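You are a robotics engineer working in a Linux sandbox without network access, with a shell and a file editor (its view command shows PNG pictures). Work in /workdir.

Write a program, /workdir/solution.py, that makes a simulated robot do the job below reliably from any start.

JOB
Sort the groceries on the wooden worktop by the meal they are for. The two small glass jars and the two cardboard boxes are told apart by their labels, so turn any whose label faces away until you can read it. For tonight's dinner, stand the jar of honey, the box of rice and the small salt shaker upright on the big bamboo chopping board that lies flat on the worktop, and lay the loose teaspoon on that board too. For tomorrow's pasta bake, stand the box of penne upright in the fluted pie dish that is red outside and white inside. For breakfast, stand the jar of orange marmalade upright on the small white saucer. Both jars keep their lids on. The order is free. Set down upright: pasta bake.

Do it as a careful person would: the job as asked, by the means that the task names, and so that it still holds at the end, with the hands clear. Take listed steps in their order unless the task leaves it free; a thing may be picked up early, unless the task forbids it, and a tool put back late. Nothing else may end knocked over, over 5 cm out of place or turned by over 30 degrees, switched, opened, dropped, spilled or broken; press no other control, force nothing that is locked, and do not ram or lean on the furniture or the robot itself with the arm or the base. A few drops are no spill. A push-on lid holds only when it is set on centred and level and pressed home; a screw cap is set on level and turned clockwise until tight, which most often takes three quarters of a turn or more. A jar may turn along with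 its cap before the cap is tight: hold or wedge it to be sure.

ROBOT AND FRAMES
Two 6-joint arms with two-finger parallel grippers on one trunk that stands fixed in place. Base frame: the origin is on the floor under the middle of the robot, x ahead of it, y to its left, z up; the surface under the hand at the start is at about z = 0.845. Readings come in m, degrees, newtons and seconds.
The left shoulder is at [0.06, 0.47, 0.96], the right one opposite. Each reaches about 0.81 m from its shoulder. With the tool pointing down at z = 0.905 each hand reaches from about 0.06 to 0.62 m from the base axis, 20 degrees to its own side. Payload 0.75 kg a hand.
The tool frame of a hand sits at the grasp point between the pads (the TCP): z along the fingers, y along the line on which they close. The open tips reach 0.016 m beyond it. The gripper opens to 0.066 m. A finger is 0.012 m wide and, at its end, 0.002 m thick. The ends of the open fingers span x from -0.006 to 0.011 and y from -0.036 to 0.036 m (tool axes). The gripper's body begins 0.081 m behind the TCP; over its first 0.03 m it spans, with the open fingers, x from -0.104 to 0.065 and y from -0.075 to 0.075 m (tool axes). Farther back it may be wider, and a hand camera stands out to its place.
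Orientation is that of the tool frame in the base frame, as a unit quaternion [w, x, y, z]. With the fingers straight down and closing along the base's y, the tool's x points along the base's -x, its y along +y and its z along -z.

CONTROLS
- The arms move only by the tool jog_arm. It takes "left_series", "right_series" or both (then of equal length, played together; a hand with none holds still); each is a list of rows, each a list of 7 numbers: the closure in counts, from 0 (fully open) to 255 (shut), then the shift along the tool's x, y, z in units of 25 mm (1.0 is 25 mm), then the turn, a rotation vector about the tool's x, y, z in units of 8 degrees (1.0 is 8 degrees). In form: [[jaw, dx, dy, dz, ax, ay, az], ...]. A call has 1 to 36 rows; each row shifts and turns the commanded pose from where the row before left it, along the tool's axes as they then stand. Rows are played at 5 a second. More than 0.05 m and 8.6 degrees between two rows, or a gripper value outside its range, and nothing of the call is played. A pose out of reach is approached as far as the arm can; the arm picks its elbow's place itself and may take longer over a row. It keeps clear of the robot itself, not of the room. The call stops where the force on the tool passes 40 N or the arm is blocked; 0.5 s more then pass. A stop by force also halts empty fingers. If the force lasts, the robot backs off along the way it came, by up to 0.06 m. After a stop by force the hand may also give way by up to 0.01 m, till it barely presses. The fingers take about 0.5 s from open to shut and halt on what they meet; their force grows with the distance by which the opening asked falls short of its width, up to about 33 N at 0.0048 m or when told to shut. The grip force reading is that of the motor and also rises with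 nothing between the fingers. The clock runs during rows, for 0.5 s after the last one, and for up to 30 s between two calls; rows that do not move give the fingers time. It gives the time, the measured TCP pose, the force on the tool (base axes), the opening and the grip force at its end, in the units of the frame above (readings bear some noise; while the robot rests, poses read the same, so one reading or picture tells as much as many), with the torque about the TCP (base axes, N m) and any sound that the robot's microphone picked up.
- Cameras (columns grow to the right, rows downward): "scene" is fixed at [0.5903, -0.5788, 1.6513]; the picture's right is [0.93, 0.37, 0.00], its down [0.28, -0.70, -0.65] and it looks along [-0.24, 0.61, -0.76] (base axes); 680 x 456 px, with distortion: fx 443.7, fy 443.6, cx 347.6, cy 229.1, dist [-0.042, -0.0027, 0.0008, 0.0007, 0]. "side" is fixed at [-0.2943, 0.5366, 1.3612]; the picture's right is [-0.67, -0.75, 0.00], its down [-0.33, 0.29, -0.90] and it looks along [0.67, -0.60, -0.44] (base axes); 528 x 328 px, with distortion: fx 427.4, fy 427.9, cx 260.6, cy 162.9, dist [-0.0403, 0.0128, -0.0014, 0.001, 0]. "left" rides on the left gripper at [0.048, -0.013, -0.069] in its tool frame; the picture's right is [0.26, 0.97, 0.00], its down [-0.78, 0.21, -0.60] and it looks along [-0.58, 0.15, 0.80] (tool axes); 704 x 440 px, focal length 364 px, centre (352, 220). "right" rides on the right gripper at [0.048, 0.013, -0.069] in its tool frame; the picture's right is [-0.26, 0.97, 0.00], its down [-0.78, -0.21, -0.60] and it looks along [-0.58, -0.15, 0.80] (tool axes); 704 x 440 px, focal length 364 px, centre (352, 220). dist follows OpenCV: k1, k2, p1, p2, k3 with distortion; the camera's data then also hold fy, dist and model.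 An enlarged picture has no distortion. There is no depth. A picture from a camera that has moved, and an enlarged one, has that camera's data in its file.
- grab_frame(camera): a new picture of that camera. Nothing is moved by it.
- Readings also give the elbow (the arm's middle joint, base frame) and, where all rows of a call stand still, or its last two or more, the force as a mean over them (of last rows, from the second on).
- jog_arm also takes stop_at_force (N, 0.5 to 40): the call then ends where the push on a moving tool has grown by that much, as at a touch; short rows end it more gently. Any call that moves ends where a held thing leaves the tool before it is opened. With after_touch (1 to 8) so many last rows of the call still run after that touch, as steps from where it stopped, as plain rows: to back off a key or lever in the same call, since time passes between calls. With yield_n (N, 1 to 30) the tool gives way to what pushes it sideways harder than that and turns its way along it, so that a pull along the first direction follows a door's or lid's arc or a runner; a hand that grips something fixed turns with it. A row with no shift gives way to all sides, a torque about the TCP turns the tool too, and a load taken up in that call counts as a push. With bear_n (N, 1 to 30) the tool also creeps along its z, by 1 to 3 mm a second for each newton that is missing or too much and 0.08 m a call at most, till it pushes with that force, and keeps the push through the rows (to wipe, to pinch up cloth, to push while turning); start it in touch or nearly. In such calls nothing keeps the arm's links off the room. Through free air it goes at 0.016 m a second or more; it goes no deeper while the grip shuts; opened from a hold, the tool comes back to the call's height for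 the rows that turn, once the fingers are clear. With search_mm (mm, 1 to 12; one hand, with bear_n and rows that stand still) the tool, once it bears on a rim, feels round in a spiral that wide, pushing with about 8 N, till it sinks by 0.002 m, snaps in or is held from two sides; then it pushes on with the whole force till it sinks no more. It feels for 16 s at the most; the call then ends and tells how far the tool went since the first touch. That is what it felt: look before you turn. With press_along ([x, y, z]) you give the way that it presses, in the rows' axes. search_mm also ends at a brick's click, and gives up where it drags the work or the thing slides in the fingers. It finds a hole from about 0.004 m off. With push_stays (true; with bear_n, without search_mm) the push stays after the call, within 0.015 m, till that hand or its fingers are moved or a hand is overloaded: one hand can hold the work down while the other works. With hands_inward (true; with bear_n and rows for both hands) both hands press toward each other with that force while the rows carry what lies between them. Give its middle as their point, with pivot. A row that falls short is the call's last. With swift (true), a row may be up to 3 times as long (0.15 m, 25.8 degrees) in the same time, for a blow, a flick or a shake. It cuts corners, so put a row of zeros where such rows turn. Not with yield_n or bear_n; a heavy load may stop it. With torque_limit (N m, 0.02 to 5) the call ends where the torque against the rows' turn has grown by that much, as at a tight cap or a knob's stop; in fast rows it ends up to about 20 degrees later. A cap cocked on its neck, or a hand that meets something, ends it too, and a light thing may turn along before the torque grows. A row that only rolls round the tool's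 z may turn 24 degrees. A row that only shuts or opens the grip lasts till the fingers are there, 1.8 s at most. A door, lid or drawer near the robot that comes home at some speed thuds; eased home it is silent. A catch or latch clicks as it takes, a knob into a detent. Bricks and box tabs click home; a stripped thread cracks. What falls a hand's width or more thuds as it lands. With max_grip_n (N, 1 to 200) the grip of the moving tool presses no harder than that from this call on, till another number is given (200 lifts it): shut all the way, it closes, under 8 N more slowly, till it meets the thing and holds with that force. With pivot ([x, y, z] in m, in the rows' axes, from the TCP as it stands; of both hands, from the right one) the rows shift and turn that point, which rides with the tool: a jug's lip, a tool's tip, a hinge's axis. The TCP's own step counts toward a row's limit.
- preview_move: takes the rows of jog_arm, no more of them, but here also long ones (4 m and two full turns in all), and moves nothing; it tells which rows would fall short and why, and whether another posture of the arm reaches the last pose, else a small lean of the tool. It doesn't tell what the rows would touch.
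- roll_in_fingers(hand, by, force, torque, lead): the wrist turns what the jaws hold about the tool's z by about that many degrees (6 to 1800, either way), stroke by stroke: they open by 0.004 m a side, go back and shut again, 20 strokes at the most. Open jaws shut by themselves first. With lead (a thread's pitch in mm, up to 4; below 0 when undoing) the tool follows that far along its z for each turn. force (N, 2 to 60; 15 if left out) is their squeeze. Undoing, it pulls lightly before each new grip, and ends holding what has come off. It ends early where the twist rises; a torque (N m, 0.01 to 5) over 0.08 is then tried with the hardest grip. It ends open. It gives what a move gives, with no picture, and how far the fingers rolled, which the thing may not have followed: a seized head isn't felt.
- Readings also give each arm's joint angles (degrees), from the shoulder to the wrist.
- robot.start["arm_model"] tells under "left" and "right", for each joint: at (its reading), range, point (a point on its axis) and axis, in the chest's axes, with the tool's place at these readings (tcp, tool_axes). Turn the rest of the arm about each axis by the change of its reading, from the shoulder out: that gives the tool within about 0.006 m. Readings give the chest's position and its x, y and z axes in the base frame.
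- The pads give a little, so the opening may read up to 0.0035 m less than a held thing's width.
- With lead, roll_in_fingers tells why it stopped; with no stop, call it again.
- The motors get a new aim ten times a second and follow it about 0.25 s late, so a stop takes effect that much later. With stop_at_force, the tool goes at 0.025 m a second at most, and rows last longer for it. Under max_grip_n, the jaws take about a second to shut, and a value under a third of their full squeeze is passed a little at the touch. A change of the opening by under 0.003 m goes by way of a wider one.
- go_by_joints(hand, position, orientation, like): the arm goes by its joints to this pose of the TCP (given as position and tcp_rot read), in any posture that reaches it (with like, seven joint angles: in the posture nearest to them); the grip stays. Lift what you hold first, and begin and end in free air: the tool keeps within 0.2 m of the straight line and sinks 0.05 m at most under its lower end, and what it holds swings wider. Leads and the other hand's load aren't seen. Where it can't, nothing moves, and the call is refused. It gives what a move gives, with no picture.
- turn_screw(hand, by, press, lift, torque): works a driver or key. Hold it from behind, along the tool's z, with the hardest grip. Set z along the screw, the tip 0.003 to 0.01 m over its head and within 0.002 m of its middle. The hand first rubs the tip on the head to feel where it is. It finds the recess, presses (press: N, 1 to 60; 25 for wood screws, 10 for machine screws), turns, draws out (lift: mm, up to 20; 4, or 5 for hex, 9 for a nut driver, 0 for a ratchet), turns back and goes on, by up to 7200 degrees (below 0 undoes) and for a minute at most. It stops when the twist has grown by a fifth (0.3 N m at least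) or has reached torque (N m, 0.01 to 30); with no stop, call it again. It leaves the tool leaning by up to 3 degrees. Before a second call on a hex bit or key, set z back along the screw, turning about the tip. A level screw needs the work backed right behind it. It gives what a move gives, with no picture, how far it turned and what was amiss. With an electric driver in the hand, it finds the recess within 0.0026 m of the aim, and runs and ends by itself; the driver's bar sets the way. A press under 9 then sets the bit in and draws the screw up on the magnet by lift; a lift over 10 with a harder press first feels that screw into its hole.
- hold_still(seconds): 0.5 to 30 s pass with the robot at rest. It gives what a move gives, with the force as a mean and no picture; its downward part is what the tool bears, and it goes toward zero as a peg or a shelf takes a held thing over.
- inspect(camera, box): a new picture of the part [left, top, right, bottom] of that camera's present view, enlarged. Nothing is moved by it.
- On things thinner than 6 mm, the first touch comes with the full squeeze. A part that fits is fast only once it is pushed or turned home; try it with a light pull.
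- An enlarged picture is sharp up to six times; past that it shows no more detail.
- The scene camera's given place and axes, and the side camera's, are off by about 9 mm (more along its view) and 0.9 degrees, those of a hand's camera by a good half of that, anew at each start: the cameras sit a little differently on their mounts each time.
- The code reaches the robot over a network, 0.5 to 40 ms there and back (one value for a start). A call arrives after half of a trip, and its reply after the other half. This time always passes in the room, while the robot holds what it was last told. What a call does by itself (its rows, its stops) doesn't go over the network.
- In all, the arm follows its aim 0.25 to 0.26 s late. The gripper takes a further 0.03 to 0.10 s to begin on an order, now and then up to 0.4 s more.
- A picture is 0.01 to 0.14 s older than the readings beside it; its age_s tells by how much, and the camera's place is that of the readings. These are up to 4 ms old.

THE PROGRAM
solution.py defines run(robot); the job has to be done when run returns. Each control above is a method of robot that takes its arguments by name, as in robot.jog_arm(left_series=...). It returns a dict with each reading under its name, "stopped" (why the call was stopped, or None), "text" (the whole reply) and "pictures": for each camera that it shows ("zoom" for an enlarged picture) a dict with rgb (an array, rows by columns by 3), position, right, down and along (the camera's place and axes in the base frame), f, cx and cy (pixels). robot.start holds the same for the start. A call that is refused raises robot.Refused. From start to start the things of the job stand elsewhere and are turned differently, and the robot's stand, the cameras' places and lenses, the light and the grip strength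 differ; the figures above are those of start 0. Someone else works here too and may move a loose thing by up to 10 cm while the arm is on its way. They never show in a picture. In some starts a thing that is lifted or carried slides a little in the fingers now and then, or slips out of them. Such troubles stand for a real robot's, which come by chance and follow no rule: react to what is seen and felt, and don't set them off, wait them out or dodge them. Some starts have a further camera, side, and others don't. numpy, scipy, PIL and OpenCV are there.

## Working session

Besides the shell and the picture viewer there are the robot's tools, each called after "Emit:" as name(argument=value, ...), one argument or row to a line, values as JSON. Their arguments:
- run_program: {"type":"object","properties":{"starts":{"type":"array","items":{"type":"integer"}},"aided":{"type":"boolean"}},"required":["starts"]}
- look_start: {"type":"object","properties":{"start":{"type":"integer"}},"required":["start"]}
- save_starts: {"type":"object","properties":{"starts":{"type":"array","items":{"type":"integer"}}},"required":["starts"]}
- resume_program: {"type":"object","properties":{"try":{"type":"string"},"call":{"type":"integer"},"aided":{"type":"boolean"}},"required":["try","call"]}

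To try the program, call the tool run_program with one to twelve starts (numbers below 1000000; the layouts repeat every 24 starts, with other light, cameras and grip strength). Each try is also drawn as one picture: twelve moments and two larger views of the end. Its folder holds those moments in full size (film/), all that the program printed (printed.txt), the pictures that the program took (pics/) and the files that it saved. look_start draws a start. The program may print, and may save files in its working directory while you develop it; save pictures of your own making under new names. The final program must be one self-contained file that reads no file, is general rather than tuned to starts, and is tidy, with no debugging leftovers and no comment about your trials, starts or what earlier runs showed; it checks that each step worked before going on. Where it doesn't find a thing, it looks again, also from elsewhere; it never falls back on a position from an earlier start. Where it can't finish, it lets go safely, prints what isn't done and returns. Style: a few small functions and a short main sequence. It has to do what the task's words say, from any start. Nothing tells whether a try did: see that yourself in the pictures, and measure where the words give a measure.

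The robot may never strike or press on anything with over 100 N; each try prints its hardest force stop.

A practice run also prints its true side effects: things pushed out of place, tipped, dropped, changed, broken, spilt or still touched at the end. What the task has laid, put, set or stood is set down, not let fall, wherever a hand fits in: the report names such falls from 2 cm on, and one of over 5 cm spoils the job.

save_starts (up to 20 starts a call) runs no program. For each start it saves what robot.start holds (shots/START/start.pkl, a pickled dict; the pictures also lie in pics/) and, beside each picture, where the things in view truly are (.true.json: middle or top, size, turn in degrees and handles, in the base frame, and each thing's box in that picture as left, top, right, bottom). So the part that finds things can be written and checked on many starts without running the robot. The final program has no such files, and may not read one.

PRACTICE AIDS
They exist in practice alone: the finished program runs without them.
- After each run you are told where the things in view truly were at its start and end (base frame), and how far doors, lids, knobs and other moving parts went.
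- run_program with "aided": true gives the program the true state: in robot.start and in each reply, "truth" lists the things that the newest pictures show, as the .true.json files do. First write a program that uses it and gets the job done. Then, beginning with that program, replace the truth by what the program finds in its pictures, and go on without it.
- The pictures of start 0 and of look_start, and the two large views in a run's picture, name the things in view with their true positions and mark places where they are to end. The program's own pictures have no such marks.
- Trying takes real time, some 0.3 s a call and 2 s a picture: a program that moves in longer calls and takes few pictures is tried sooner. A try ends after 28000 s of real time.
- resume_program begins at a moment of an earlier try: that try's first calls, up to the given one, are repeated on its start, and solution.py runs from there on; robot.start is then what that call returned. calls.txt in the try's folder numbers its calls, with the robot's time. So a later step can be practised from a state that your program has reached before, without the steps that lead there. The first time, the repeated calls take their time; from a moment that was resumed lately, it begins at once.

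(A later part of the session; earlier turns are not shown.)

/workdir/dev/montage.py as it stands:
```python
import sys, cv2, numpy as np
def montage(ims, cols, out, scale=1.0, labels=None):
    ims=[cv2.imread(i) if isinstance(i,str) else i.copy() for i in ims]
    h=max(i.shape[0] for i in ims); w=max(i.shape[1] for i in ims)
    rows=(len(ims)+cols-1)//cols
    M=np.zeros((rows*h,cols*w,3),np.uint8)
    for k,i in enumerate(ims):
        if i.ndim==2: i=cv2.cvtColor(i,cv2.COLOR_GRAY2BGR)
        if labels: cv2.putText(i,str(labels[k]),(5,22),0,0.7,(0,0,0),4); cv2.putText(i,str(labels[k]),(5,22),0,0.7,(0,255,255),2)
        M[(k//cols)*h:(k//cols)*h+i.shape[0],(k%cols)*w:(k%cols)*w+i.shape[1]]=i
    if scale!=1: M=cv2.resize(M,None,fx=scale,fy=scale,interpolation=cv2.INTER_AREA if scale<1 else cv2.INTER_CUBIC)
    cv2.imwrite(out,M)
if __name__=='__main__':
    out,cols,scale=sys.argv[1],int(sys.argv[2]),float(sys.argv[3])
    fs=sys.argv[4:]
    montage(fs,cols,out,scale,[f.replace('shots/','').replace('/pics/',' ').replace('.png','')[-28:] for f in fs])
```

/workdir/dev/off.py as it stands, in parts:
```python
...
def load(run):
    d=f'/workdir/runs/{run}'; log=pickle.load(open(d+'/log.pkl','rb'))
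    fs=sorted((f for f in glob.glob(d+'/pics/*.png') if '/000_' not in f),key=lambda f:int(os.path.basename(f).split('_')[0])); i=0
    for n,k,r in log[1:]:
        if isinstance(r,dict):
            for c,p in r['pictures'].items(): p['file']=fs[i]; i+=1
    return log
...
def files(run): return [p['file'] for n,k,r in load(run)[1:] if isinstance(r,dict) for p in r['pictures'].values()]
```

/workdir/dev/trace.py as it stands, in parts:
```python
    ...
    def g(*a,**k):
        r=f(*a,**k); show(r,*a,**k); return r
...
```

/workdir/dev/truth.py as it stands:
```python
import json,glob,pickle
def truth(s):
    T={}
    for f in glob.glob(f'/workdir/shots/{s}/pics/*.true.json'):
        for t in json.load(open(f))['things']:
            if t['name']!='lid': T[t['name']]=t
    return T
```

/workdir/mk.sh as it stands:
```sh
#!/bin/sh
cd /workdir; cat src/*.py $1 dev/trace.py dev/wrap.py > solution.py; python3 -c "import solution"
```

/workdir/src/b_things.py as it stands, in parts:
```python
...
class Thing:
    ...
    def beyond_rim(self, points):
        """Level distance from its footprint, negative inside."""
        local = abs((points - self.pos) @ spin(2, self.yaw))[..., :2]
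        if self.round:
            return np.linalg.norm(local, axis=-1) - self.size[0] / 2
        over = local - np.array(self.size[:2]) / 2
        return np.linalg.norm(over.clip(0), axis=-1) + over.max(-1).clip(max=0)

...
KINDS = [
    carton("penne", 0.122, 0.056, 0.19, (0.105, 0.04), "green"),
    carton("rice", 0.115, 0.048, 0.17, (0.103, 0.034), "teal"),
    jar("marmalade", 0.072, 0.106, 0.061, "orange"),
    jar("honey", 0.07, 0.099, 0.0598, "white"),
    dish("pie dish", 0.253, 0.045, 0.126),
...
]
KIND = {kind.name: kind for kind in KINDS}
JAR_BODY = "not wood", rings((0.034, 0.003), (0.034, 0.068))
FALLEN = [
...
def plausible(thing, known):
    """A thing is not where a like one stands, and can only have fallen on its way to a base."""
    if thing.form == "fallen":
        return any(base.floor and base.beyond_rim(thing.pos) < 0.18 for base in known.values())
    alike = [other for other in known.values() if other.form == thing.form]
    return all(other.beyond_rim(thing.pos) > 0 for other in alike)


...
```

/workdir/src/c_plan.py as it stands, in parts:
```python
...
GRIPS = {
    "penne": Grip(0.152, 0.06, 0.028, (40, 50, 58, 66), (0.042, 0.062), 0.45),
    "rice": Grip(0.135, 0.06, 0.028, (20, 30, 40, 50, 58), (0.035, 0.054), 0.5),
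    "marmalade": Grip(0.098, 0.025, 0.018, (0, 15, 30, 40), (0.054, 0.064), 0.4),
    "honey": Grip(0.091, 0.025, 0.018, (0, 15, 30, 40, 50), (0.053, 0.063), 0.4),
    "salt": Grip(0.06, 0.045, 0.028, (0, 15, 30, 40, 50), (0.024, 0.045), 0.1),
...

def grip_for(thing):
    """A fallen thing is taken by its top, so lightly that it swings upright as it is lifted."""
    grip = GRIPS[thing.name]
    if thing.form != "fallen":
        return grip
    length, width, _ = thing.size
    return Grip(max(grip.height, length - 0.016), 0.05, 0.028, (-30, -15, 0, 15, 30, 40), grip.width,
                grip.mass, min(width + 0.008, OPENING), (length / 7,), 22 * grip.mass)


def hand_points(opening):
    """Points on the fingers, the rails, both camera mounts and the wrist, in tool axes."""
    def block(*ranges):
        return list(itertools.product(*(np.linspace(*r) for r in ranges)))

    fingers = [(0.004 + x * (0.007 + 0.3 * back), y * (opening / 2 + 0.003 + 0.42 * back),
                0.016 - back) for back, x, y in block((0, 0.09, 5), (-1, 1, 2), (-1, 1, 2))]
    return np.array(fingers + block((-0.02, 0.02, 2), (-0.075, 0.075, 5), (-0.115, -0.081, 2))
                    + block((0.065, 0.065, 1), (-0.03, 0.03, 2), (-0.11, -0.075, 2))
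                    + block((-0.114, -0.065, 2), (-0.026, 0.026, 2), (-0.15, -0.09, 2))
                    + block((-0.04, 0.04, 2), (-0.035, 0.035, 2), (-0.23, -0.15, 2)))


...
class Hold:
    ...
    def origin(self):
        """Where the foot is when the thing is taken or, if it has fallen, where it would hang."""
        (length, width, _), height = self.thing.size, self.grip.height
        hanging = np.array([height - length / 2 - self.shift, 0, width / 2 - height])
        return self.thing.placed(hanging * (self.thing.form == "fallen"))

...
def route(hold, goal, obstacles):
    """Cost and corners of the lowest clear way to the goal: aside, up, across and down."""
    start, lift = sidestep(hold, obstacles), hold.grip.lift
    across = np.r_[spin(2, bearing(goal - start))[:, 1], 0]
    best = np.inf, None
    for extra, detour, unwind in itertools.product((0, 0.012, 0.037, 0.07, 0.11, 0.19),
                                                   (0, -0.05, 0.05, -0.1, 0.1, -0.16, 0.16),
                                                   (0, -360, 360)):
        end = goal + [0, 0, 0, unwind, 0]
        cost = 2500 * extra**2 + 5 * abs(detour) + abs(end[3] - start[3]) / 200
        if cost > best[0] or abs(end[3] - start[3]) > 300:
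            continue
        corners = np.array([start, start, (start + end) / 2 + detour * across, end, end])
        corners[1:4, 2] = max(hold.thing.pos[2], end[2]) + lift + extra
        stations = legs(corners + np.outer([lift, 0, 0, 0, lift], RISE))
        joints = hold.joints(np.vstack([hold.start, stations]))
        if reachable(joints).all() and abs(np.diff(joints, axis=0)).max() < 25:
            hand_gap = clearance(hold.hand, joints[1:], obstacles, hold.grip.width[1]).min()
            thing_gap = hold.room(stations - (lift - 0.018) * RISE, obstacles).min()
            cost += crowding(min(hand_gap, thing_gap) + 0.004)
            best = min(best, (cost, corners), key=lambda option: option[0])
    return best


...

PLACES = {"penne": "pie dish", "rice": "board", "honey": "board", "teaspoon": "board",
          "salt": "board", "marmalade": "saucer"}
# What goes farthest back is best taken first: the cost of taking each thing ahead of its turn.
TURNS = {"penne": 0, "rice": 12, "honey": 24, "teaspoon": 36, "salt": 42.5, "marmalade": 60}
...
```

Emit:
run_program(
  starts=[55,56,58,60,62,64],
  aided=true,
)

```text
start 55: the program ran to its end; ended at 101 s after 68 calls; force stops 0; side effects: salt shaker is still touched; picture: runs/029_start55/film.png
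truly, at the start (base frame, m): honey jar middle [0.349, 0.131, 0.893], turned 17.0 degrees; bamboo chopping board middle [0.59, 0.17, 0.854], turned -90.0 degrees; fragrant rice box middle [0.355, 0.351, 0.93], turned 156.0 degrees; salt shaker middle [0.248, 0.107, 0.889], turned 115.0 degrees; teaspoon middle [0.293, 0.261, 0.852], turned -9.0 degrees; pasta box middle [0.42, -0.16, 0.94], turned -90.0 degrees; pie dish middle [0.631, -0.113, 0.867], turned 180.0 degrees; orange marmalade jar middle [0.283, -0.23, 0.896], turned 158.0 degrees; saucer middle [0.294, -0.021, 0.855], turned -83.0 degrees; lid middle [0.283, -0.23, 0.944], turned 158.0 degrees; lid middle [0.349, 0.131, 0.937], turned 17.0 degrees; sponge middle [0.52, -0.37, 0.861]
truly, at the end (base frame, m): honey jar middle [0.349, 0.131, 0.893], turned 17.0 degrees; bamboo chopping board middle [0.59, 0.17, 0.854], turned -90.0 degrees; fragrant rice box middle [0.355, 0.351, 0.93], turned 156.0 degrees; salt shaker middle [0.249, 0.107, 0.889], turned 115.0 degrees; teaspoon middle [0.293, 0.261, 0.852], turned -9.0 degrees; pasta box middle [0.42, -0.16, 0.94], turned -90.0 degrees; pie dish middle [0.631, -0.113, 0.867], turned 180.0 degrees; orange marmalade jar middle [0.283, -0.23, 0.896], turned 158.0 degrees; saucer middle [0.294, -0.021, 0.855], turned -83.0 degrees; lid middle [0.349, 0.131, 0.937], turned 17.0 degrees; lid middle [0.283, -0.23, 0.944], turned 158.0 degrees; spray bottle trigger middle [0.516, -0.507, 1.07], turned to -0.0 degrees (shut 0.0, open 20.0); left double base unit door middle [0.259, 0.09, 0.486], turned to 0.0 degrees (shut 0.0, open 108.0)
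truly, parts that move: spray bottle trigger turns from 0 (shut) to 20 (open) degrees: -0 at the start, -0 to -0 on the way, -0 at the end; left double base unit door turns from 0 (shut) to 108 (open) degrees: 0 at the start, 0 to 0 on the way, 0 at the end
cannot lay honey
Traceback (most recent call last):
  File "solution.py", line 1421, in run
    try: _run(L)
         ~~~~^^^
  File "solution.py", line 1360, in run
    if n in top.things: lay(n)
                        ~~~^^^
  File "solution.py", line 1355, in lay
    h2=line_up(top,h); grasp(arm,h2); arm.grip(0,20*g.mass); arm.load=0
                       ~~~~~^^^^^^^^
  File "solution.py", line 1201, in grasp
    arm.grip(0, hold.grip.squeeze)
    ~~~~~~~~^^^^^^^^^^^^^^^^^^^^^^
  File "solution.py", line 1376, in g
    r=f(*a,**k); show(r,*a,**k); return r
                 ~~~~^^^^^^^^^^
TypeError: <lambda>() takes 3 positional arguments but 4 were given

real s 100 cpu 22

start 56: the program ran to its end; ended at 103 s after 71 calls; force stops 0; side effects: honey jar/cap is still touched; picture: runs/029_start56/film.png
truly, at the start (base frame, m): honey jar middle [0.407, 0.166, 0.893], turned -86.0 degrees; bamboo chopping board middle [0.64, 0.22, 0.854], turned -90.0 degrees; fragrant rice box middle [0.408, 0.351, 0.93], turned -83.0 degrees; salt shaker middle [0.322, 0.045, 0.889], turned -85.0 degrees; teaspoon middle [0.322, 0.231, 0.852], turned -102.0 degrees; pasta box middle [0.47, -0.11, 0.94], turned -90.0 degrees; pie dish middle [0.644, -0.072, 0.867], turned 177.0 degrees; orange marmalade jar middle [0.322, -0.257, 0.896], turned 86.0 degrees; saucer middle [0.325, -0.094, 0.855], turned -101.0 degrees; lid middle [0.407, 0.166, 0.937], turned -86.0 degrees; lid middle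 [0.322, -0.257, 0.944], turned 86.0 degrees; sponge middle [0.57, -0.32, 0.861]
truly, at the end (base frame, m): honey jar middle [0.406, 0.166, 0.893], turned -86.0 degrees; bamboo chopping board middle [0.64, 0.22, 0.854], turned -90.0 degrees; fragrant rice box middle [0.408, 0.351, 0.93], turned -83.0 degrees; salt shaker middle [0.322, 0.045, 0.889], turned -85.0 degrees; teaspoon middle [0.322, 0.231, 0.852], turned -102.0 degrees; pasta box middle [0.47, -0.11, 0.94], turned -90.0 degrees; pie dish middle [0.644, -0.072, 0.867], turned 177.0 degrees; orange marmalade jar middle [0.322, -0.257, 0.896], turned 86.0 degrees; saucer middle [0.325, -0.094, 0.855], turned -101.0 degrees; lid middle [0.405, 0.166, 0.938], turned -86.0 degrees; spray bottle trigger middle [0.566, -0.457, 1.07], turned to -0.0 degrees (shut 0.0, open 20.0); lid middle [0.322, -0.257, 0.944], turned 86.0 degrees
truly, parts that move: spray bottle trigger turns from 0 (shut) to 20 (open) degrees: -0 at the start, -0 to -0 on the way, -0 at the end
Traceback (most recent call last):
  File "solution.py", line 1421, in run
    try: _run(L)
         ~~~~^^^
  File "solution.py", line 1360, in run
    if n in top.things: lay(n)
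                        ~~~^^^
  File "solution.py", line 1355, in lay
    h2=line_up(top,h); grasp(arm,h2); arm.grip(0,20*g.mass); arm.load=0
                       ~~~~~^^^^^^^^
  File "solution.py", line 1201, in grasp
    arm.grip(0, hold.grip.squeeze)
    ~~~~~~~~^^^^^^^^^^^^^^^^^^^^^^
  File "solution.py", line 1376, in g
    r=f(*a,**k); show(r,*a,**k); return r
                 ~~~~^^^^^^^^^^
TypeError: <lambda>() takes 3 positional arguments but 4 were given

real s 103 cpu 22

start 58: the program ran to its end; ended at 109 s after 78 calls; force stops 0; side effects: honey jar/cap is still touched; picture: runs/029_start58/film.png
truly, at the start (base frame, m): honey jar middle [0.36, 0.1, 0.893], turned -90.0 degrees; bamboo chopping board middle [0.59, 0.12, 0.854], turned -90.0 degrees; fragrant rice box middle [0.307, 0.332, 0.93], turned -107.0 degrees; salt shaker middle [0.437, -0.045, 0.889], turned 2.0 degrees; teaspoon middle [0.254, 0.161, 0.852], turned -53.0 degrees; pasta box middle [0.432, -0.192, 0.94], turned -95.0 degrees; pie dish middle [0.714, -0.219, 0.867], turned -88.0 degrees; orange marmalade jar middle [0.282, -0.281, 0.896], turned 115.0 degrees; saucer middle [0.291, -0.039, 0.855], turned -175.0 degrees; lid middle [0.36, 0.1, 0.937], turned -90.0 degrees; lid middle [0.282, -0.281, 0.944], turned 115.0 degrees
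truly, at the end (base frame, m): honey jar middle [0.36, 0.1, 0.893], turned -90.0 degrees; bamboo chopping board middle [0.59, 0.12, 0.854], turned -90.0 degrees; fragrant rice box middle [0.307, 0.332, 0.93], turned -107.0 degrees; salt shaker middle [0.437, -0.045, 0.889], turned 2.0 degrees; teaspoon middle [0.254, 0.161, 0.852], turned -53.0 degrees; pasta box middle [0.432, -0.192, 0.94], turned -95.0 degrees; pie dish middle [0.714, -0.219, 0.867], turned -88.0 degrees; orange marmalade jar middle [0.282, -0.281, 0.896], turned 115.0 degrees; saucer middle [0.291, -0.039, 0.855], turned -175.0 degrees; lid middle [0.359, 0.1, 0.938], turned -90.0 degrees; lid middle [0.282, -0.281, 0.944], turned 115.0 degrees; spray bottle trigger middle [0.516, -0.557, 1.07], turned to -0.0 degrees (shut 0.0, open 20.0); egg middle [0.3, 0.51, 0.866], turned -90.0 degrees
truly, parts that move: spray bottle trigger turns from 0 (shut) to 20 (open) degrees: -0 at the start, -0 to -0 on the way, -0 at the end; kitchen scale tare button slides from 0 (shut) to 2 (open) mm: -0 at the start, -0 to -0 on the way, -0 at the end
Traceback (most recent call last):
  File "solution.py", line 1421, in run
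    try: _run(L)
         ~~~~^^^
  File "solution.py", line 1360, in run
    if n in top.things: lay(n)
                        ~~~^^^
  File "solution.py", line 1355, in lay
    h2=line_up(top,h); grasp(arm,h2); arm.grip(0,20*g.mass); arm.load=0
                       ~~~~~^^^^^^^^
  File "solution.py", line 1201, in grasp
    arm.grip(0, hold.grip.squeeze)
    ~~~~~~~~^^^^^^^^^^^^^^^^^^^^^^
  File "solution.py", line 1376, in g
    r=f(*a,**k); show(r,*a,**k); return r
                 ~~~~^^^^^^^^^^
TypeError: <lambda>() takes 3 positional arguments but 4 were given

real s 128 cpu 24

start 60: the program ran to its end; ended at 102 s after 68 calls; force stops 0; side effects: honey jar/cap is still touched; picture: runs/029_start60/film.png
truly, at the start (base frame, m): honey jar middle [0.36, 0.15, 0.893], turned -90.0 degrees; bamboo chopping board middle [0.59, 0.17, 0.854], turned -90.0 degrees; fragrant rice box middle [0.333, 0.332, 0.93], turned -12.0 degrees; salt shaker middle [0.479, 0.01, 0.889], turned -109.0 degrees; teaspoon middle [0.253, 0.198, 0.852], turned 53.0 degrees; pasta box middle [0.418, -0.129, 0.94], turned 83.0 degrees; pie dish middle [0.636, -0.166, 0.867], turned 91.0 degrees; orange marmalade jar middle [0.264, -0.202, 0.896], turned 171.0 degrees; saucer middle [0.295, -0.061, 0.855], turned 0.0 degrees; lid middle [0.36, 0.15, 0.937], turned -90.0 degrees; lid middle [0.264, -0.202, 0.944], turned 171.0 degrees
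truly, at the end (base frame, m): honey jar middle [0.359, 0.151, 0.894], turned -90.0 degrees; bamboo chopping board middle [0.59, 0.17, 0.854], turned -90.0 degrees; fragrant rice box middle [0.333, 0.332, 0.93], turned -12.0 degrees; salt shaker middle [0.479, 0.01, 0.889], turned -109.0 degrees; teaspoon middle [0.253, 0.198, 0.852], turned 53.0 degrees; pasta box middle [0.418, -0.129, 0.94], turned 83.0 degrees; pie dish middle [0.636, -0.166, 0.867], turned 91.0 degrees; orange marmalade jar middle [0.264, -0.202, 0.896], turned 171.0 degrees; saucer middle [0.295, -0.061, 0.855], turned 0.0 degrees; lid middle [0.359, 0.151, 0.938], turned -90.0 degrees; lid middle [0.264, -0.202, 0.944], turned 171.0 degrees; spray bottle trigger middle [0.515, -0.508, 1.07], turned to -0.0 degrees (shut 0.0, open 20.0); egg middle [0.3, 0.56, 0.866], turned -90.0 degrees
truly, parts that move: spray bottle trigger turns from 0 (shut) to 20 (open) degrees: -0 at the start, -0 to -0 on the way, -0 at the end
Traceback (most recent call last):
  File "solution.py", line 1421, in run
    try: _run(L)
         ~~~~^^^
  File "solution.py", line 1360, in run
    if n in top.things: lay(n)
                        ~~~^^^
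  File "solution.py", line 1355, in lay
    h2=line_up(top,h); grasp(arm,h2); arm.grip(0,20*g.mass); arm.load=0
                       ~~~~~^^^^^^^^
  File "solution.py", line 1201, in grasp
    arm.grip(0, hold.grip.squeeze)
    ~~~~~~~~^^^^^^^^^^^^^^^^^^^^^^
  File "solution.py", line 1376, in g
    r=f(*a,**k); show(r,*a,**k); return r
                 ~~~~^^^^^^^^^^
TypeError: <lambda>() takes 3 positional arguments but 4 were given

real s 118 cpu 22

start 62: the program ran to its end; ended at 107 s after 71 calls; force stops 0; side effects: jam/cap is still touched; picture: runs/029_start62/film.png
truly, at the start (base frame, m): honey jar middle [0.331, 0.168, 0.893], turned 179.0 degrees; bamboo chopping board middle [0.59, 0.17, 0.854], turned -90.0 degrees; fragrant rice box middle [0.34, 0.301, 0.93], turned 0.0 degrees; salt shaker middle [0.373, 0.078, 0.889], turned -99.0 degrees; teaspoon middle [0.26, 0.13, 0.852], turned -90.0 degrees; pasta box middle [0.437, -0.175, 0.94], turned 91.0 degrees; pie dish middle [0.619, -0.11, 0.867], turned -85.0 degrees; orange marmalade jar middle [0.261, -0.299, 0.896], turned -96.0 degrees; saucer middle [0.3, -0.05, 0.855], turned -90.0 degrees; lid middle [0.331, 0.168, 0.937], turned 179.0 degrees; lid middle [0.261, -0.299, 0.944], turned -96.0 degrees; egg middle [0.3, 0.56, 0.866], turned -90.0 degrees
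truly, at the end (base frame, m): honey jar middle [0.331, 0.168, 0.893], turned 179.0 degrees; bamboo chopping board middle [0.59, 0.17, 0.854], turned -90.0 degrees; fragrant rice box middle [0.34, 0.301, 0.93], turned 0.0 degrees; salt shaker middle [0.373, 0.078, 0.889], turned -99.0 degrees; teaspoon middle [0.26, 0.13, 0.852], turned -90.0 degrees; pasta box middle [0.437, -0.175, 0.94], turned 91.0 degrees; pie dish middle [0.619, -0.11, 0.867], turned -85.0 degrees; orange marmalade jar middle [0.261, -0.299, 0.897], turned -96.0 degrees; saucer middle [0.3, -0.05, 0.855], turned -90.0 degrees; lid middle [0.261, -0.299, 0.944], turned -96.0 degrees; sponge middle [0.52, -0.37, 0.861]; spray bottle trigger middle [0.515, -0.508, 1.07], turned to -0.0 degrees (shut 0.0, open 20.0); spray bottle middle [0.55, -0.52, 0.98], turned -20.0 degrees; dish brush middle [0.64, -0.44, 0.865], turned -85.0 degrees
truly, parts that move: spray bottle trigger turns from 0 (shut) to 20 (open) degrees: -0 at the start, -0 to -0 on the way, -0 at the end
cannot lay honey
cannot lay salt
Traceback (most recent call last):
  File "solution.py", line 1421, in run
    try: _run(L)
         ~~~~^^^
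  File "solution.py", line 1360, in run
    if n in top.things: lay(n)
                        ~~~^^^
  File "solution.py", line 1355, in lay
    h2=line_up(top,h); grasp(arm,h2); arm.grip(0,20*g.mass); arm.load=0
                       ~~~~~^^^^^^^^
  File "solution.py", line 1201, in grasp
    arm.grip(0, hold.grip.squeeze)
    ~~~~~~~~^^^^^^^^^^^^^^^^^^^^^^
  File "solution.py", line 1376, in g
    r=f(*a,**k); show(r,*a,**k); return r
                 ~~~~^^^^^^^^^^
TypeError: <lambda>() takes 3 positional arguments but 4 were given

real s 119 cpu 24

start 64: the program ran to its end; ended at 104 s after 68 calls; force stops 0; side effects: jam/cap is still touched; picture: runs/029_start64/film.png
truly, at the start (base frame, m): honey jar middle [0.349, 0.156, 0.893], turned -39.0 degrees; bamboo chopping board middle [0.59, 0.17, 0.854], turned -90.0 degrees; fragrant rice box middle [0.35, 0.29, 0.93], turned -90.0 degrees; salt shaker middle [0.441, -0.021, 0.889], turned 153.0 degrees; teaspoon middle [0.295, 0.034, 0.852], turned -139.0 degrees; pasta box middle [0.42, -0.16, 0.94], turned -90.0 degrees; pie dish middle [0.61, -0.16, 0.867], turned -90.0 degrees; orange marmalade jar middle [0.309, -0.307, 0.896], turned -142.0 degrees; saucer middle [0.28, -0.135, 0.855], turned -111.0 degrees; lid middle [0.349, 0.156, 0.937], turned -39.0 degrees; lid middle [0.309, -0.307, 0.944], turned -142.0 degrees; egg middle [0.3, 0.56, 0.866], turned -90.0 degrees; sponge middle [0.52, -0.37, 0.861]
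truly, at the end (base frame, m): honey jar middle [0.349, 0.156, 0.893], turned -39.0 degrees; bamboo chopping board middle [0.59, 0.17, 0.854], turned -90.0 degrees; fragrant rice box middle [0.35, 0.29, 0.93], turned -90.0 degrees; salt shaker middle [0.441, -0.021, 0.889], turned 153.0 degrees; teaspoon middle [0.295, 0.034, 0.852], turned -139.0 degrees; pasta box middle [0.42, -0.16, 0.94], turned -90.0 degrees; pie dish middle [0.61, -0.16, 0.867], turned -90.0 degrees; orange marmalade jar middle [0.309, -0.307, 0.897], turned -142.0 degrees; saucer middle [0.28, -0.135, 0.855], turned -111.0 degrees; lid middle [0.309, -0.307, 0.945], turned -142.0 degrees; sponge middle [0.52, -0.37, 0.861]; spray bottle trigger middle [0.515, -0.508, 1.07], turned to -0.0 degrees (shut 0.0, open 20.0); spray bottle middle [0.55, -0.52, 0.98], turned -20.0 degrees; dish brush middle [0.64, -0.44, 0.865], turned -85.0 degrees
truly, parts that move: spray bottle trigger turns from 0 (shut) to 20 (open) degrees: -0 at the start, -0 to -0 on the way, -0 at the end
cannot lay honey
cannot lay salt
Traceback (most recent call last):
  File "solution.py", line 1421, in run
    try: _run(L)
         ~~~~^^^
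  File "solution.py", line 1360, in run
    if n in top.things: lay(n)
                        ~~~^^^
  File "solution.py", line 1355, in lay
    h2=line_up(top,h); grasp(arm,h2); arm.grip(0,20*g.mass); arm.load=0
                       ~~~~~^^^^^^^^
  File "solution.py", line 1201, in grasp
    arm.grip(0, hold.grip.squeeze)
    ~~~~~~~~^^^^^^^^^^^^^^^^^^^^^^
  File "solution.py", line 1376, in g
    r=f(*a,**k); show(r,*a,**k); return r
                 ~~~~^^^^^^^^^^
TypeError: <lambda>() takes 3 positional arguments but 4 were given

real s 109 cpu 23
```

```bash
cd /workdir && sed -i 's/\[0, 0, 0, unwind, 0\]/[0, 0, 0, unwind]/' src/c_plan.py && ./mk.sh dev/x_fall.py; for w in salt honey marmalade; do OMP_NUM_THREADS=1 WHAT=$w timeout 190 python3 dev/t10.py 2>&1 | tail -14; done
```

```text
 -71 [0.611 0.111 0.863] gap4 None
 -61 [0.674 0.063 0.863] gap13 None
 -39 [ 0.529 -0.064  0.845] gap22 None
 -37 [ 0.556 -0.016  0.845] gap-3 None
 -29 [0.552 0.001 0.845] gap0 None
 -22 [0.63  0.159 0.863] gap14 None
 -15 [0.625 0.163 0.863] gap34 None
  10 [0.57  0.069 0.863] gap19 None
  25 [0.57  0.03  0.863] gap49 None
  33 [0.647 0.112 0.863] gap33 None
  51 [0.61  0.146 0.863] gap1 None
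  91 [0.53  0.176 0.863] gap-2 None
 103 [0.518 0.136 0.863] gap15 None
salt 16 3
-122 [0.528 0.124 0.863] gap19 None
 -39 [0.632 0.176 0.863] gap9 None
  25 [0.535 0.134 0.863] gap1 None
  38 [0.549 0.197 0.863] gap26 None
  51 [0.59  0.174 0.863] gap-2 None
honey 5 0
marmalade 0 0
```

Emit:
run_program(
  starts=[55,56,58,62],
  aided=true,
)

```text
start 55: the program ran to its end; ended at 690 s after 492 calls; force stops 0; side effects: none; picture: runs/030_start55/film.png
truly, at the start (base frame, m): honey jar middle [0.349, 0.131, 0.893], turned 17.0 degrees; bamboo chopping board middle [0.59, 0.17, 0.854], turned -90.0 degrees; fragrant rice box middle [0.355, 0.351, 0.93], turned 156.0 degrees; salt shaker middle [0.248, 0.107, 0.889], turned 115.0 degrees; teaspoon middle [0.293, 0.261, 0.852], turned -9.0 degrees; pasta box middle [0.42, -0.16, 0.94], turned -90.0 degrees; pie dish middle [0.631, -0.113, 0.867], turned 180.0 degrees; orange marmalade jar middle [0.283, -0.23, 0.896], turned 158.0 degrees; saucer middle [0.294, -0.021, 0.855], turned -83.0 degrees; lid middle [0.283, -0.23, 0.944], turned 158.0 degrees; lid middle [0.349, 0.131, 0.937], turned 17.0 degrees; sponge middle [0.52, -0.37, 0.861]
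truly, at the end (base frame, m): honey jar middle [0.349, 0.131, 0.893], turned 17.0 degrees; bamboo chopping board middle [0.59, 0.17, 0.854], turned -90.0 degrees; fragrant rice box middle [0.648, 0.167, 0.948], turned 133.0 degrees; salt shaker middle [0.583, 0.096, 0.907], turned -161.0 degrees; teaspoon middle [0.334, 0.256, 0.852], turned -17.0 degrees; pasta box middle [0.631, -0.11, 0.947], turned -120.0 degrees; pie dish middle [0.631, -0.113, 0.867], turned 180.0 degrees; orange marmalade jar middle [0.297, -0.034, 0.904], turned 80.0 degrees; saucer middle [0.294, -0.021, 0.855], turned -83.0 degrees; spray bottle trigger middle [0.516, -0.507, 1.07], turned to -0.0 degrees (shut 0.0, open 20.0)
truly, parts that move: spray bottle trigger turns from 0 (shut) to 20 (open) degrees: -0 at the start, -0 to -0 on the way, -0 at the end; kitchen scale tare button slides from 0 (shut) to 2 (open) mm: -0 at the start, -0 to -0 on the way, -0 at the end; top drawer slides from 0 (shut) to 475 (open) mm: 0 at the start, 0 to 0 on the way, 0 at the end; left double base unit door turns from 0 (shut) to 108 (open) degrees: 0 at the start, 0 to 0 on the way, 0 at the end; second drawer slides from 0 (shut) to 475 (open) mm: 0 at the start, 0 to 0 on the way, 0 at the end; right double base unit door turns from 0 (shut) to 108 (open) degrees: 0 at the start, 0 to 0 on the way, 0 at the end
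cannot lay honey
teaspoon: it slipped out of the fingers
laid salt ('fallen', 93) tilt 93 [0.25, 0.175, 0.864]
step salt ('fallen', 168) tilt 93 [0.583, 0.096, 0.881]
step salt ('fallen', 167) tilt 93 [0.577, 0.097, 0.882]
step salt ('shaker', 165) tilt 0 [0.583, 0.096, 0.907]
laid marm ('fallen', 328) tilt 90 [0.367, -0.27, 0.88]
step marm ('jar', 285) tilt 3 [0.297, -0.034, 0.904]
real s 671 cpu 109

start 56: the program ran to its end; ended at 606 s after 398 calls; force stops 0; side effects: none; picture: runs/030_start56/film.png
truly, at the start (base frame, m): honey jar middle [0.407, 0.166, 0.893], turned -86.0 degrees; bamboo chopping board middle [0.64, 0.22, 0.854], turned -90.0 degrees; fragrant rice box middle [0.408, 0.351, 0.93], turned -83.0 degrees; salt shaker middle [0.322, 0.045, 0.889], turned -85.0 degrees; teaspoon middle [0.322, 0.231, 0.852], turned -102.0 degrees; pasta box middle [0.47, -0.11, 0.94], turned -90.0 degrees; pie dish middle [0.644, -0.072, 0.867], turned 177.0 degrees; orange marmalade jar middle [0.322, -0.257, 0.896], turned 86.0 degrees; saucer middle [0.325, -0.094, 0.855], turned -101.0 degrees; lid middle [0.407, 0.166, 0.937], turned -86.0 degrees; lid middle [0.322, -0.257, 0.944], turned 86.0 degrees; sponge middle [0.57, -0.32, 0.861]
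truly, at the end (base frame, m): honey jar middle [0.582, 0.297, 0.911], turned -43.0 degrees; bamboo chopping board middle [0.64, 0.22, 0.854], turned -90.0 degrees; fragrant rice box middle [0.698, 0.217, 0.948], turned -44.0 degrees; salt shaker middle [0.584, 0.158, 0.907], turned 5.0 degrees; teaspoon middle [0.498, 0.192, 0.87], turned -89.0 degrees; pasta box middle [0.644, -0.07, 0.947], turned -120.0 degrees; pie dish middle [0.644, -0.072, 0.867], turned 177.0 degrees; orange marmalade jar middle [0.421, -0.225, 0.896], turned 98.0 degrees; saucer middle [0.325, -0.094, 0.855], turned -101.0 degrees; spray bottle trigger middle [0.566, -0.457, 1.07], turned to -0.0 degrees (shut 0.0, open 20.0)
truly, parts that move: spray bottle trigger turns from 0 (shut) to 20 (open) degrees: -0 at the start, -0 to -0 on the way, -0 at the end; top drawer slides from 0 (shut) to 475 (open) mm: 0 at the start, 0 to 0 on the way, 0 at the end; kitchen scale tare button slides from 0 (shut) to 2 (open) mm: -0 at the start, -0 to -0 on the way, -0 at the end; left double base unit door turns from 0 (shut) to 108 (open) degrees: 0 at the start, 0 to 0 on the way, 0 at the end; right double base unit door turns from 0 (shut) to 108 (open) degrees: 0 at the start, 0 to 0 on the way, 0 at the end
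laid hone ('fallen', 88) tilt 90 [0.403, 0.253, 0.88]
step hone ('jar', 135) tilt 0 [0.582, 0.297, 0.911]
laid salt ('fallen', 94) tilt 93 [0.335, 0.111, 0.864]
step salt ('shaker', 150) tilt 0 [0.584, 0.158, 0.907]
laid marm ('fallen', 15) tilt 90 [0.415, -0.233, 0.88]
marmalade: it slipped out of the fingers
step marm ('jar', 10) tilt 0 [0.421, -0.225, 0.896]
real s 575 cpu 103

start 58: the program ran to its end; ended at 405 s after 276 calls; force stops 0; side effects: jam tipped; picture: runs/030_start58/film.png
truly, at the start (base frame, m): honey jar middle [0.36, 0.1, 0.893], turned -90.0 degrees; bamboo chopping board middle [0.59, 0.12, 0.854], turned -90.0 degrees; fragrant rice box middle [0.307, 0.332, 0.93], turned -107.0 degrees; salt shaker middle [0.437, -0.045, 0.889], turned 2.0 degrees; teaspoon middle [0.254, 0.161, 0.852], turned -53.0 degrees; pasta box middle [0.432, -0.192, 0.94], turned -95.0 degrees; pie dish middle [0.714, -0.219, 0.867], turned -88.0 degrees; orange marmalade jar middle [0.282, -0.281, 0.896], turned 115.0 degrees; saucer middle [0.291, -0.039, 0.855], turned -175.0 degrees; lid middle [0.36, 0.1, 0.937], turned -90.0 degrees; lid middle [0.282, -0.281, 0.944], turned 115.0 degrees
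truly, at the end (base frame, m): honey jar middle [0.364, 0.173, 0.893], turned -82.0 degrees; bamboo chopping board middle [0.59, 0.12, 0.854], turned -90.0 degrees; fragrant rice box middle [0.652, 0.118, 0.948], turned 165.0 degrees; salt shaker middle [0.437, -0.045, 0.889], turned 2.0 degrees; teaspoon middle [0.509, 0.095, 0.87], turned -29.0 degrees; pasta box middle [0.715, -0.218, 0.947], turned -135.0 degrees; pie dish middle [0.714, -0.219, 0.867], turned -88.0 degrees; orange marmalade jar middle [0.379, -0.275, 0.881], turned 89.0 degrees; saucer middle [0.291, -0.039, 0.855], turned -175.0 degrees; spray bottle trigger middle [0.516, -0.557, 1.07], turned to -0.0 degrees (shut 0.0, open 20.0)
truly, parts that move: spray bottle trigger turns from 0 (shut) to 20 (open) degrees: -0 at the start, -0 to -0 on the way, -0 at the end; kitchen scale tare button slides from 0 (shut) to 2 (open) mm: -0 at the start, -0 to -0 on the way, -0 at the end; top drawer slides from 0 (shut) to 475 (open) mm: 0 at the start, 0 to 0 on the way, 0 at the end; left double base unit door turns from 0 (shut) to 108 (open) degrees: 0 at the start, 0 to 0 on the way, 0 at the end
laid hone ('jar', 185) tilt 0 [0.364, 0.173, 0.893]
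cannot lay salt
laid marm None tilt 90 [0.379, -0.275, 0.881]
real s 377 cpu 78

start 62: the program ran to its end; ended at 613 s after 400 calls; force stops 0; side effects: jam tipped; picture: runs/030_start62/film.png
truly, at the start (base frame, m): honey jar middle [0.331, 0.168, 0.893], turned 179.0 degrees; bamboo chopping board middle [0.59, 0.17, 0.854], turned -90.0 degrees; fragrant rice box middle [0.34, 0.301, 0.93], turned 0.0 degrees; salt shaker middle [0.373, 0.078, 0.889], turned -99.0 degrees; teaspoon middle [0.26, 0.13, 0.852], turned -90.0 degrees; pasta box middle [0.437, -0.175, 0.94], turned 91.0 degrees; pie dish middle [0.619, -0.11, 0.867], turned -85.0 degrees; orange marmalade jar middle [0.261, -0.299, 0.896], turned -96.0 degrees; saucer middle [0.3, -0.05, 0.855], turned -90.0 degrees; lid middle [0.331, 0.168, 0.937], turned 179.0 degrees; lid middle [0.261, -0.299, 0.944], turned -96.0 degrees; egg middle [0.3, 0.56, 0.866], turned -90.0 degrees
truly, at the end (base frame, m): honey jar middle [0.535, 0.248, 0.911], turned -175.0 degrees; bamboo chopping board middle [0.59, 0.17, 0.854], turned -90.0 degrees; fragrant rice box middle [0.651, 0.168, 0.948], turned -16.0 degrees; salt shaker middle [0.334, 0.148, 0.889], turned -96.0 degrees; teaspoon middle [0.468, 0.144, 0.87], turned -75.0 degrees; pasta box middle [0.618, -0.111, 0.947], turned 59.0 degrees; pie dish middle [0.619, -0.11, 0.867], turned -85.0 degrees; orange marmalade jar middle [0.354, -0.326, 0.88], turned -105.0 degrees; saucer middle [0.3, -0.05, 0.855], turned -90.0 degrees; spray bottle trigger middle [0.515, -0.508, 1.07], turned to -0.0 degrees (shut 0.0, open 20.0)
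truly, parts that move: spray bottle trigger turns from 0 (shut) to 20 (open) degrees: -0 at the start, -0 to -0 on the way, -0 at the end; second drawer slides from 0 (shut) to 475 (open) mm: 0 at the start, 0 to 0 on the way, 0 at the end; left double base unit door turns from 0 (shut) to 108 (open) degrees: 0 at the start, 0 to 0 on the way, 0 at the end; right double base unit door turns from 0 (shut) to 108 (open) degrees: 0 at the start, 0 to 0 on the way, 0 at the end
laid hone ('fallen', 88) tilt 90 [0.328, 0.248, 0.88]
step hone ('jar', 105) tilt 0 [0.535, 0.247, 0.911]
laid salt ('fallen', 124) tilt 93 [0.342, 0.137, 0.864]
salt: it slipped out of the fingers
step salt ('shaker', 0) tilt 0 [0.334, 0.148, 0.889]
laid marm None tilt 90 [0.354, -0.326, 0.88]
real s 570 cpu 107
```

```bash
cd /workdir && for s in 55 56 62; do echo == $s; grep -A9 -E "grip \(0, (2.2|8.8)" runs/030_start$s/trace.txt | grep -E "grip|SUNK|STOP|SETB" | cut -c1-150; done; grep -B12 -A3 "SETBACK it slipped" runs/030_start55/trace.txt | cut -c1-170; tail -1 runs/030_start58/trace.txt | cut -c1-250
```

```text
== 55
[221 p58]     grip (0, 2.2) w 33.0 [0.2509 0.2068 0.8758]
[223 p58]     grip (0,) w 32.3 [0.2505 0.1903 0.9733]
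[225 p59]   SUNK 0 [90, [0.931, 0.989]] 0.891
[230 p61]   SUNK 8 [90, [0.931, 0.99]] 0.891
[303 p71]     grip (0, 2.2) w 32.7 [0.559  0.1065 0.8931]
[305 p71]     grip (0,) w 32.1 [0.5746 0.1042 0.9697]
[307 p72]   SUNK 1 [89, [0.927, 0.986]] 0.891
[312 p74]   SUNK 0 [89, [0.924, 0.983]] 0.892
[385 p85]     grip (0, 2.2) w 33.3 [0.5525 0.108  0.8912]
[387 p85]     grip (0,) w 32.2 [0.5701 0.1033 0.9719]
[389 p86]   SUNK 0 [24, [0.881, 0.985]] 0.891
[394 p88]   SUNK 10 [24, [0.874, 0.978]] 0.891
[465 p103]     grip (0, 8.8) w 60.7 [ 0.4133 -0.2918  0.8904]
[467 p103]     grip (0,) w 59.3 [ 0.3878 -0.2753  0.9963]
[469 p104]   SUNK 8 [1, [0.883, 0.988]] 0.893
[474 p106]   SUNK 6 [1, [0.893, 0.998]] 0.901
== 56
[187 p50]     grip (0, 8.8) w 58.7 [0.4078 0.3011 0.8879]
[189 p50]     grip (0,) w 57.7 [0.406  0.2732 0.9897]
[191 p51]   SUNK 7 [2, [0.88, 0.98]] 0.891
[196 p53]   SUNK 11 [2, [0.886, 0.986]] 0.898
[298 p74]     grip (0, 2.2) w 33.7 [0.3341 0.1385 0.8734]
[300 p74]     grip (0,) w 32.5 [0.3341 0.1222 0.9728]
[302 p75]   SUNK 6 [0, [0.879, 0.967]] 0.891
[307 p77]   SUNK 0 [1, [0.878, 0.967]] 0.897
[370 p92]     grip (0, 8.8) w 59.6 [ 0.4592 -0.2231  0.8916]
[371 p92]    STOP jog_arm stopped in row 18 (right hand): the held thing left the tool; the commanded pose is now the measured one
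[371 p92] SETBACK it slipped out of the fingers
[373 p92]     grip (0.0662,) w 66.1 [ 0.4318 -0.2271  0.9918]
[376 p92]     grip (0.0662,) w 66.1 [ 0.2931 -0.4326  1.3483]
== 62
[185 p49]     grip (0, 8.8) w 58.1 [0.3244 0.2983 0.8881]
[187 p49]     grip (0,) w 57.7 [0.3212 0.2709 0.9898]
[189 p50]   SUNK 10 [3, [0.88, 0.98]] 0.891
[194 p52]   SUNK 14 [3, [0.888, 0.988]] 0.901
[296 p72]     grip (0, 2.2) w 33.2 [0.3244 0.1698 0.8743]
[297 p72]    STOP jog_arm stopped in row 15 (left hand): the held thing left the tool; the commanded pose is now the measured one
[298 p72] SETBACK it slipped out of the fingers
[300 p72]     grip (0.05,) w 50.0 [0.3315 0.1514 0.998 ]
[304 p72]     grip (0.0662,) w 66.2 [0.293  0.4326 1.3483]
[135 p35]   fit teasp 0.46 e(-1,4) shift [-1.2 -0.8  0. ] -0.2 errs [ 0.18  0.13  0.42 -2.65 -0.19  0.6 ]
[136 p35]     follow 2  at [0.296 0.265 0.897] off [ 0.8  0.1 -0.3] dq [-0.1 -0.   0.1 -0.  -0.4  0.3] F [ 1.  1. -0.] w 25.8
[138 p36]   fit teasp 0.48 e(-0,4) shift [1.  0.2 0. ] 0.6 errs [ 0.07  0.07  0.41 -2.58 -0.09  0.41]
[140 p37] calm penne 0.99 rice 0.97 marma 0.98 honey 0.90 pie d 0.99 sauce 1.00 salt 0.94 board 0.99 teasp 0.88
[141 p37]     follow 9  at [0.297 0.265 0.862] off [-0.8  0.4 -0.4] dq [ 0.1  0.1 -0.  -0.   0.3 -0.2] F [-5.  4. -1.] w 25.8
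[142 p37]     grip (0, 200) w 4.8 [0.2958 0.2651 0.8617]
[143 p37]     follow 7  at [0.297 0.265 0.898] off [ 0.1  0.3 -0.9] dq [-0.   0.4 -0.3 -0.1  0.4  0. ] F [ 0. -2. -9.] w 4.8
[143 p37]     grip (0,) w 4.8 [0.2967 0.2651 0.8971]
[145 p38]   fit teasp 0.44 e(-11,5) shift [-9.5 -0.2  6.9] -0.2 errs [ 0.08  0.09  0.44 -2.57 -0.2   0.46]
[145 p38]   SUNK 0 [0, [0.881, 0.895]] 0.881
[146 p38]    STOP jog_arm stopped in row 9 (left hand): the held thing left the tool; the commanded pose is now the measured one
[146 p38]     follow 14 HALT at [0.49  0.148 0.898] off [-74.2  97.2  -8.5] dq [ -4.6 -21.6  38.6   0.1 -16.1  20.9] F [ 14. -10.  -3.] w 0.0
[146 p38] SETBACK it slipped out of the fingers
[147 p38]     follow 2  at [0.416 0.245 0.889] off [-0.4  1.3  7.2] dq [-0.  -1.3  0.5 -0.3 -0.1  0.6] F [13. -8. -3.] w 0.0
[148 p38]     grip (0.026,) w 26.1 [0.4157 0.2459 0.8979]
[149 p38]     follow 6  at [0.416 0.246 0.933] off [ 0.5 -0.1  9.9] dq [ 0.  -1.3 -0.1 -0.1  0.2  0.2] F [ 1. -1. -8.] w 26.1
[276 p75] FIND 16 penne 0.36 e(-2,-3) | rice 0.60 e(-1,-3) | honey 0.63 e(0,-2) | pie d 0.81 e(-2,-3) | sauce 0.83 e(-1,-1) | salt 0.69 e(-2,-1) | board 0.52 e(-1,-3) | teasp 0.75 e(-0,-2) MISSING ['marmalade']
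```

```bash
cd /workdir && cat > /tmp/a.py <<'E'
import sys; sys.path.insert(0,'dev')
from off import *
ims=[]
for s in (55,56,62):
    log=load('030_start%d'%s)
    for i,(n,k,r) in enumerate(log):
        if k.get('max_grip_n') in (2.2,8.8):
            h=[a for a in k if 'series' in a][0][:-7]
            T=lambda j:[(t['name'][:4],t['tilt'],t['centre']) for t in log[j][2]['truth'] if t['name'] in('salt shaker','honey jar','orange marmalade jar') and np.linalg.norm(np.array(t['centre'])-log[j][2][h+'_position'])<.11]
            print(s,i,k['max_grip_n'],[log[j][2][h+'_grip_force'] for j in (i,i+1,i+2)],T(i),T(i+1),T(i+2))
f=files('030_start55'); g=files('030_start56')
montage([f[56],f[58],f[85],g[74],f[103],g[50]],3,'/tmp/m.png',0.7)
E
python3 /tmp/a.py
```

```text
55 221 2.2 [3.6, 3.4, 31.0] [('salt', 93, [0.252, 0.175, 0.863])] [('salt', 90, [0.251, 0.159, 0.959])] [('salt', 90, [0.251, 0.159, 0.959])]
55 303 2.2 [3.5, 3.5, 30.7] [('salt', 93, [0.584, 0.096, 0.881])] [('salt', 89, [0.599, 0.093, 0.955])] [('salt', 89, [0.599, 0.093, 0.956])]
55 385 2.2 [3.9, 1.9, 30.9] [('salt', 93, [0.577, 0.098, 0.881])] [('salt', 24, [0.58, 0.098, 0.932])] [('salt', 24, [0.581, 0.096, 0.933])]
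55 465 8.8 [8.5, 6.2, 31.6] [('oran', 90, [0.366, -0.27, 0.881])] [('oran', 1, [0.379, -0.28, 0.934])] [('oran', 1, [0.379, -0.28, 0.935])]
56 187 8.8 [7.3, 6.9, 25.6] [('hone', 90, [0.406, 0.253, 0.88])] [('hone', 2, [0.406, 0.276, 0.927])] [('hone', 2, [0.406, 0.275, 0.93])]
56 298 2.2 [3.0, 1.6, 24.3] [('salt', 93, [0.337, 0.11, 0.864])] [('salt', 0, [0.335, 0.126, 0.921])] [('salt', 0, [0.336, 0.126, 0.922])]
56 370 8.8 [7.8, 0.1, 0.1] [('oran', 90, [0.415, -0.235, 0.881])] [('oran', 0, [0.421, -0.225, 0.896])] [('oran', 0, [0.421, -0.225, 0.896])]
62 185 8.8 [7.6, 6.5, 22.6] [('hone', 90, [0.328, 0.247, 0.88])] [('hone', 3, [0.326, 0.269, 0.929])] [('hone', 3, [0.325, 0.269, 0.93])]
62 296 2.2 [1.9, 0.0, 10.5] [('salt', 93, [0.344, 0.137, 0.864])] [('salt', 0, [0.334, 0.148, 0.889])] []
```

View /tmp/m.png

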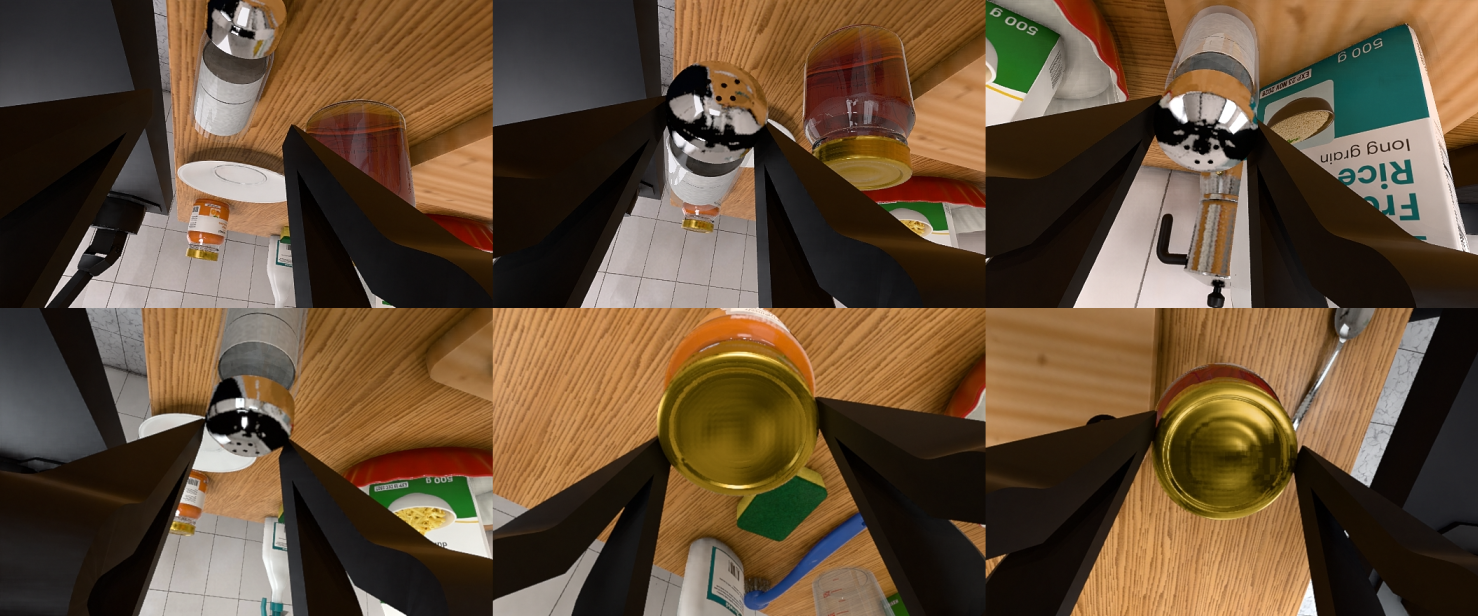

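```bash
cd /workdir && cat > /tmp/e.py <<'E'
import sys; sys.path.insert(0,'dev'); from ed import *
PL='''PLACES = {"penne": "pie dish", "rice": "board", "honey": "board", "teaspoon": "board",
          "salt": "board", "marmalade": "saucer"}
'''
sub(C,PL,'')
sub(B,'''KIND = {kind.name: kind for kind in KINDS}
''','''KIND = {kind.name: kind for kind in KINDS}
'''+PL,'''on its way to a base."""''','''on its way to its base."""''',
'''        return any(base.floor and base.beyond_rim(thing.pos) < 0.18 for base in known.values())
''','''        base = known.get(PLACES[thing.name])
        return base and np.linalg.norm(thing.pos - base.pos) < 0.39
''')
cut(C,'\n\ndef grip_for','\n\ndef hand_points','''# A fallen thing is taken by its top, so lightly that it swings upright as it is lifted.
SWING = {"hover": 0.055, "lift": 0.028, "leans": (-45, -20, 0, 20, 40, 50)}
FALLEN_GRIPS = {
    "marmalade": replace(GRIPS["marmalade"], squeeze=13, **SWING),
    "honey": replace(GRIPS["honey"], squeeze=12, **SWING),
    "salt": replace(GRIPS["salt"], squeeze=1.8, height=0.072, opening=0.048, **SWING),
}


def grip_for(thing):
    return (FALLEN_GRIPS if thing.form == "fallen" else GRIPS)[thing.name]
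''')
sub(C,'[height - length / 2 - self.shift, 0, width / 2 - height]','[height - length / 2, 0, width / 2 - 0.007 - height]')
E
python3 /tmp/e.py; ./mk.sh dev/x_fall.py; for w in salt honey; do OMP_NUM_THREADS=1 WHAT=$w timeout 250 python3 dev/t10.py 2>&1 | tail -18; done
```

```text
-105 [0.577 0.051 0.863] gap25 None
 -73 [ 0.453 -0.073  0.845] gap0 None
 -71 [0.611 0.111 0.863] gap4 None
 -61 [0.674 0.063 0.863] gap13 None
 -39 [ 0.529 -0.064  0.845] gap22 None
 -37 [ 0.556 -0.016  0.845] gap-3 None
 -29 [0.552 0.001 0.845] gap0 None
 -22 [0.63  0.159 0.863] gap14 None
 -15 [0.625 0.163 0.863] gap34 None
  -6 [0.54  0.133 0.863] gap29 None
  25 [0.57  0.03  0.863] gap49 None
  33 [0.647 0.112 0.863] gap33 None
  51 [0.61  0.146 0.863] gap1 None
  91 [0.53  0.176 0.863] gap-2 None
 103 [0.518 0.136 0.863] gap15 None
salt 15 1
-122 [0.528 0.124 0.863] gap19 None
 -39 [0.632 0.176 0.863] gap9 None
  25 [0.535 0.134 0.863] gap1 None
  38 [0.549 0.197 0.863] gap26 None
  51 [0.59  0.174 0.863] gap-2 None
honey 5 0
```

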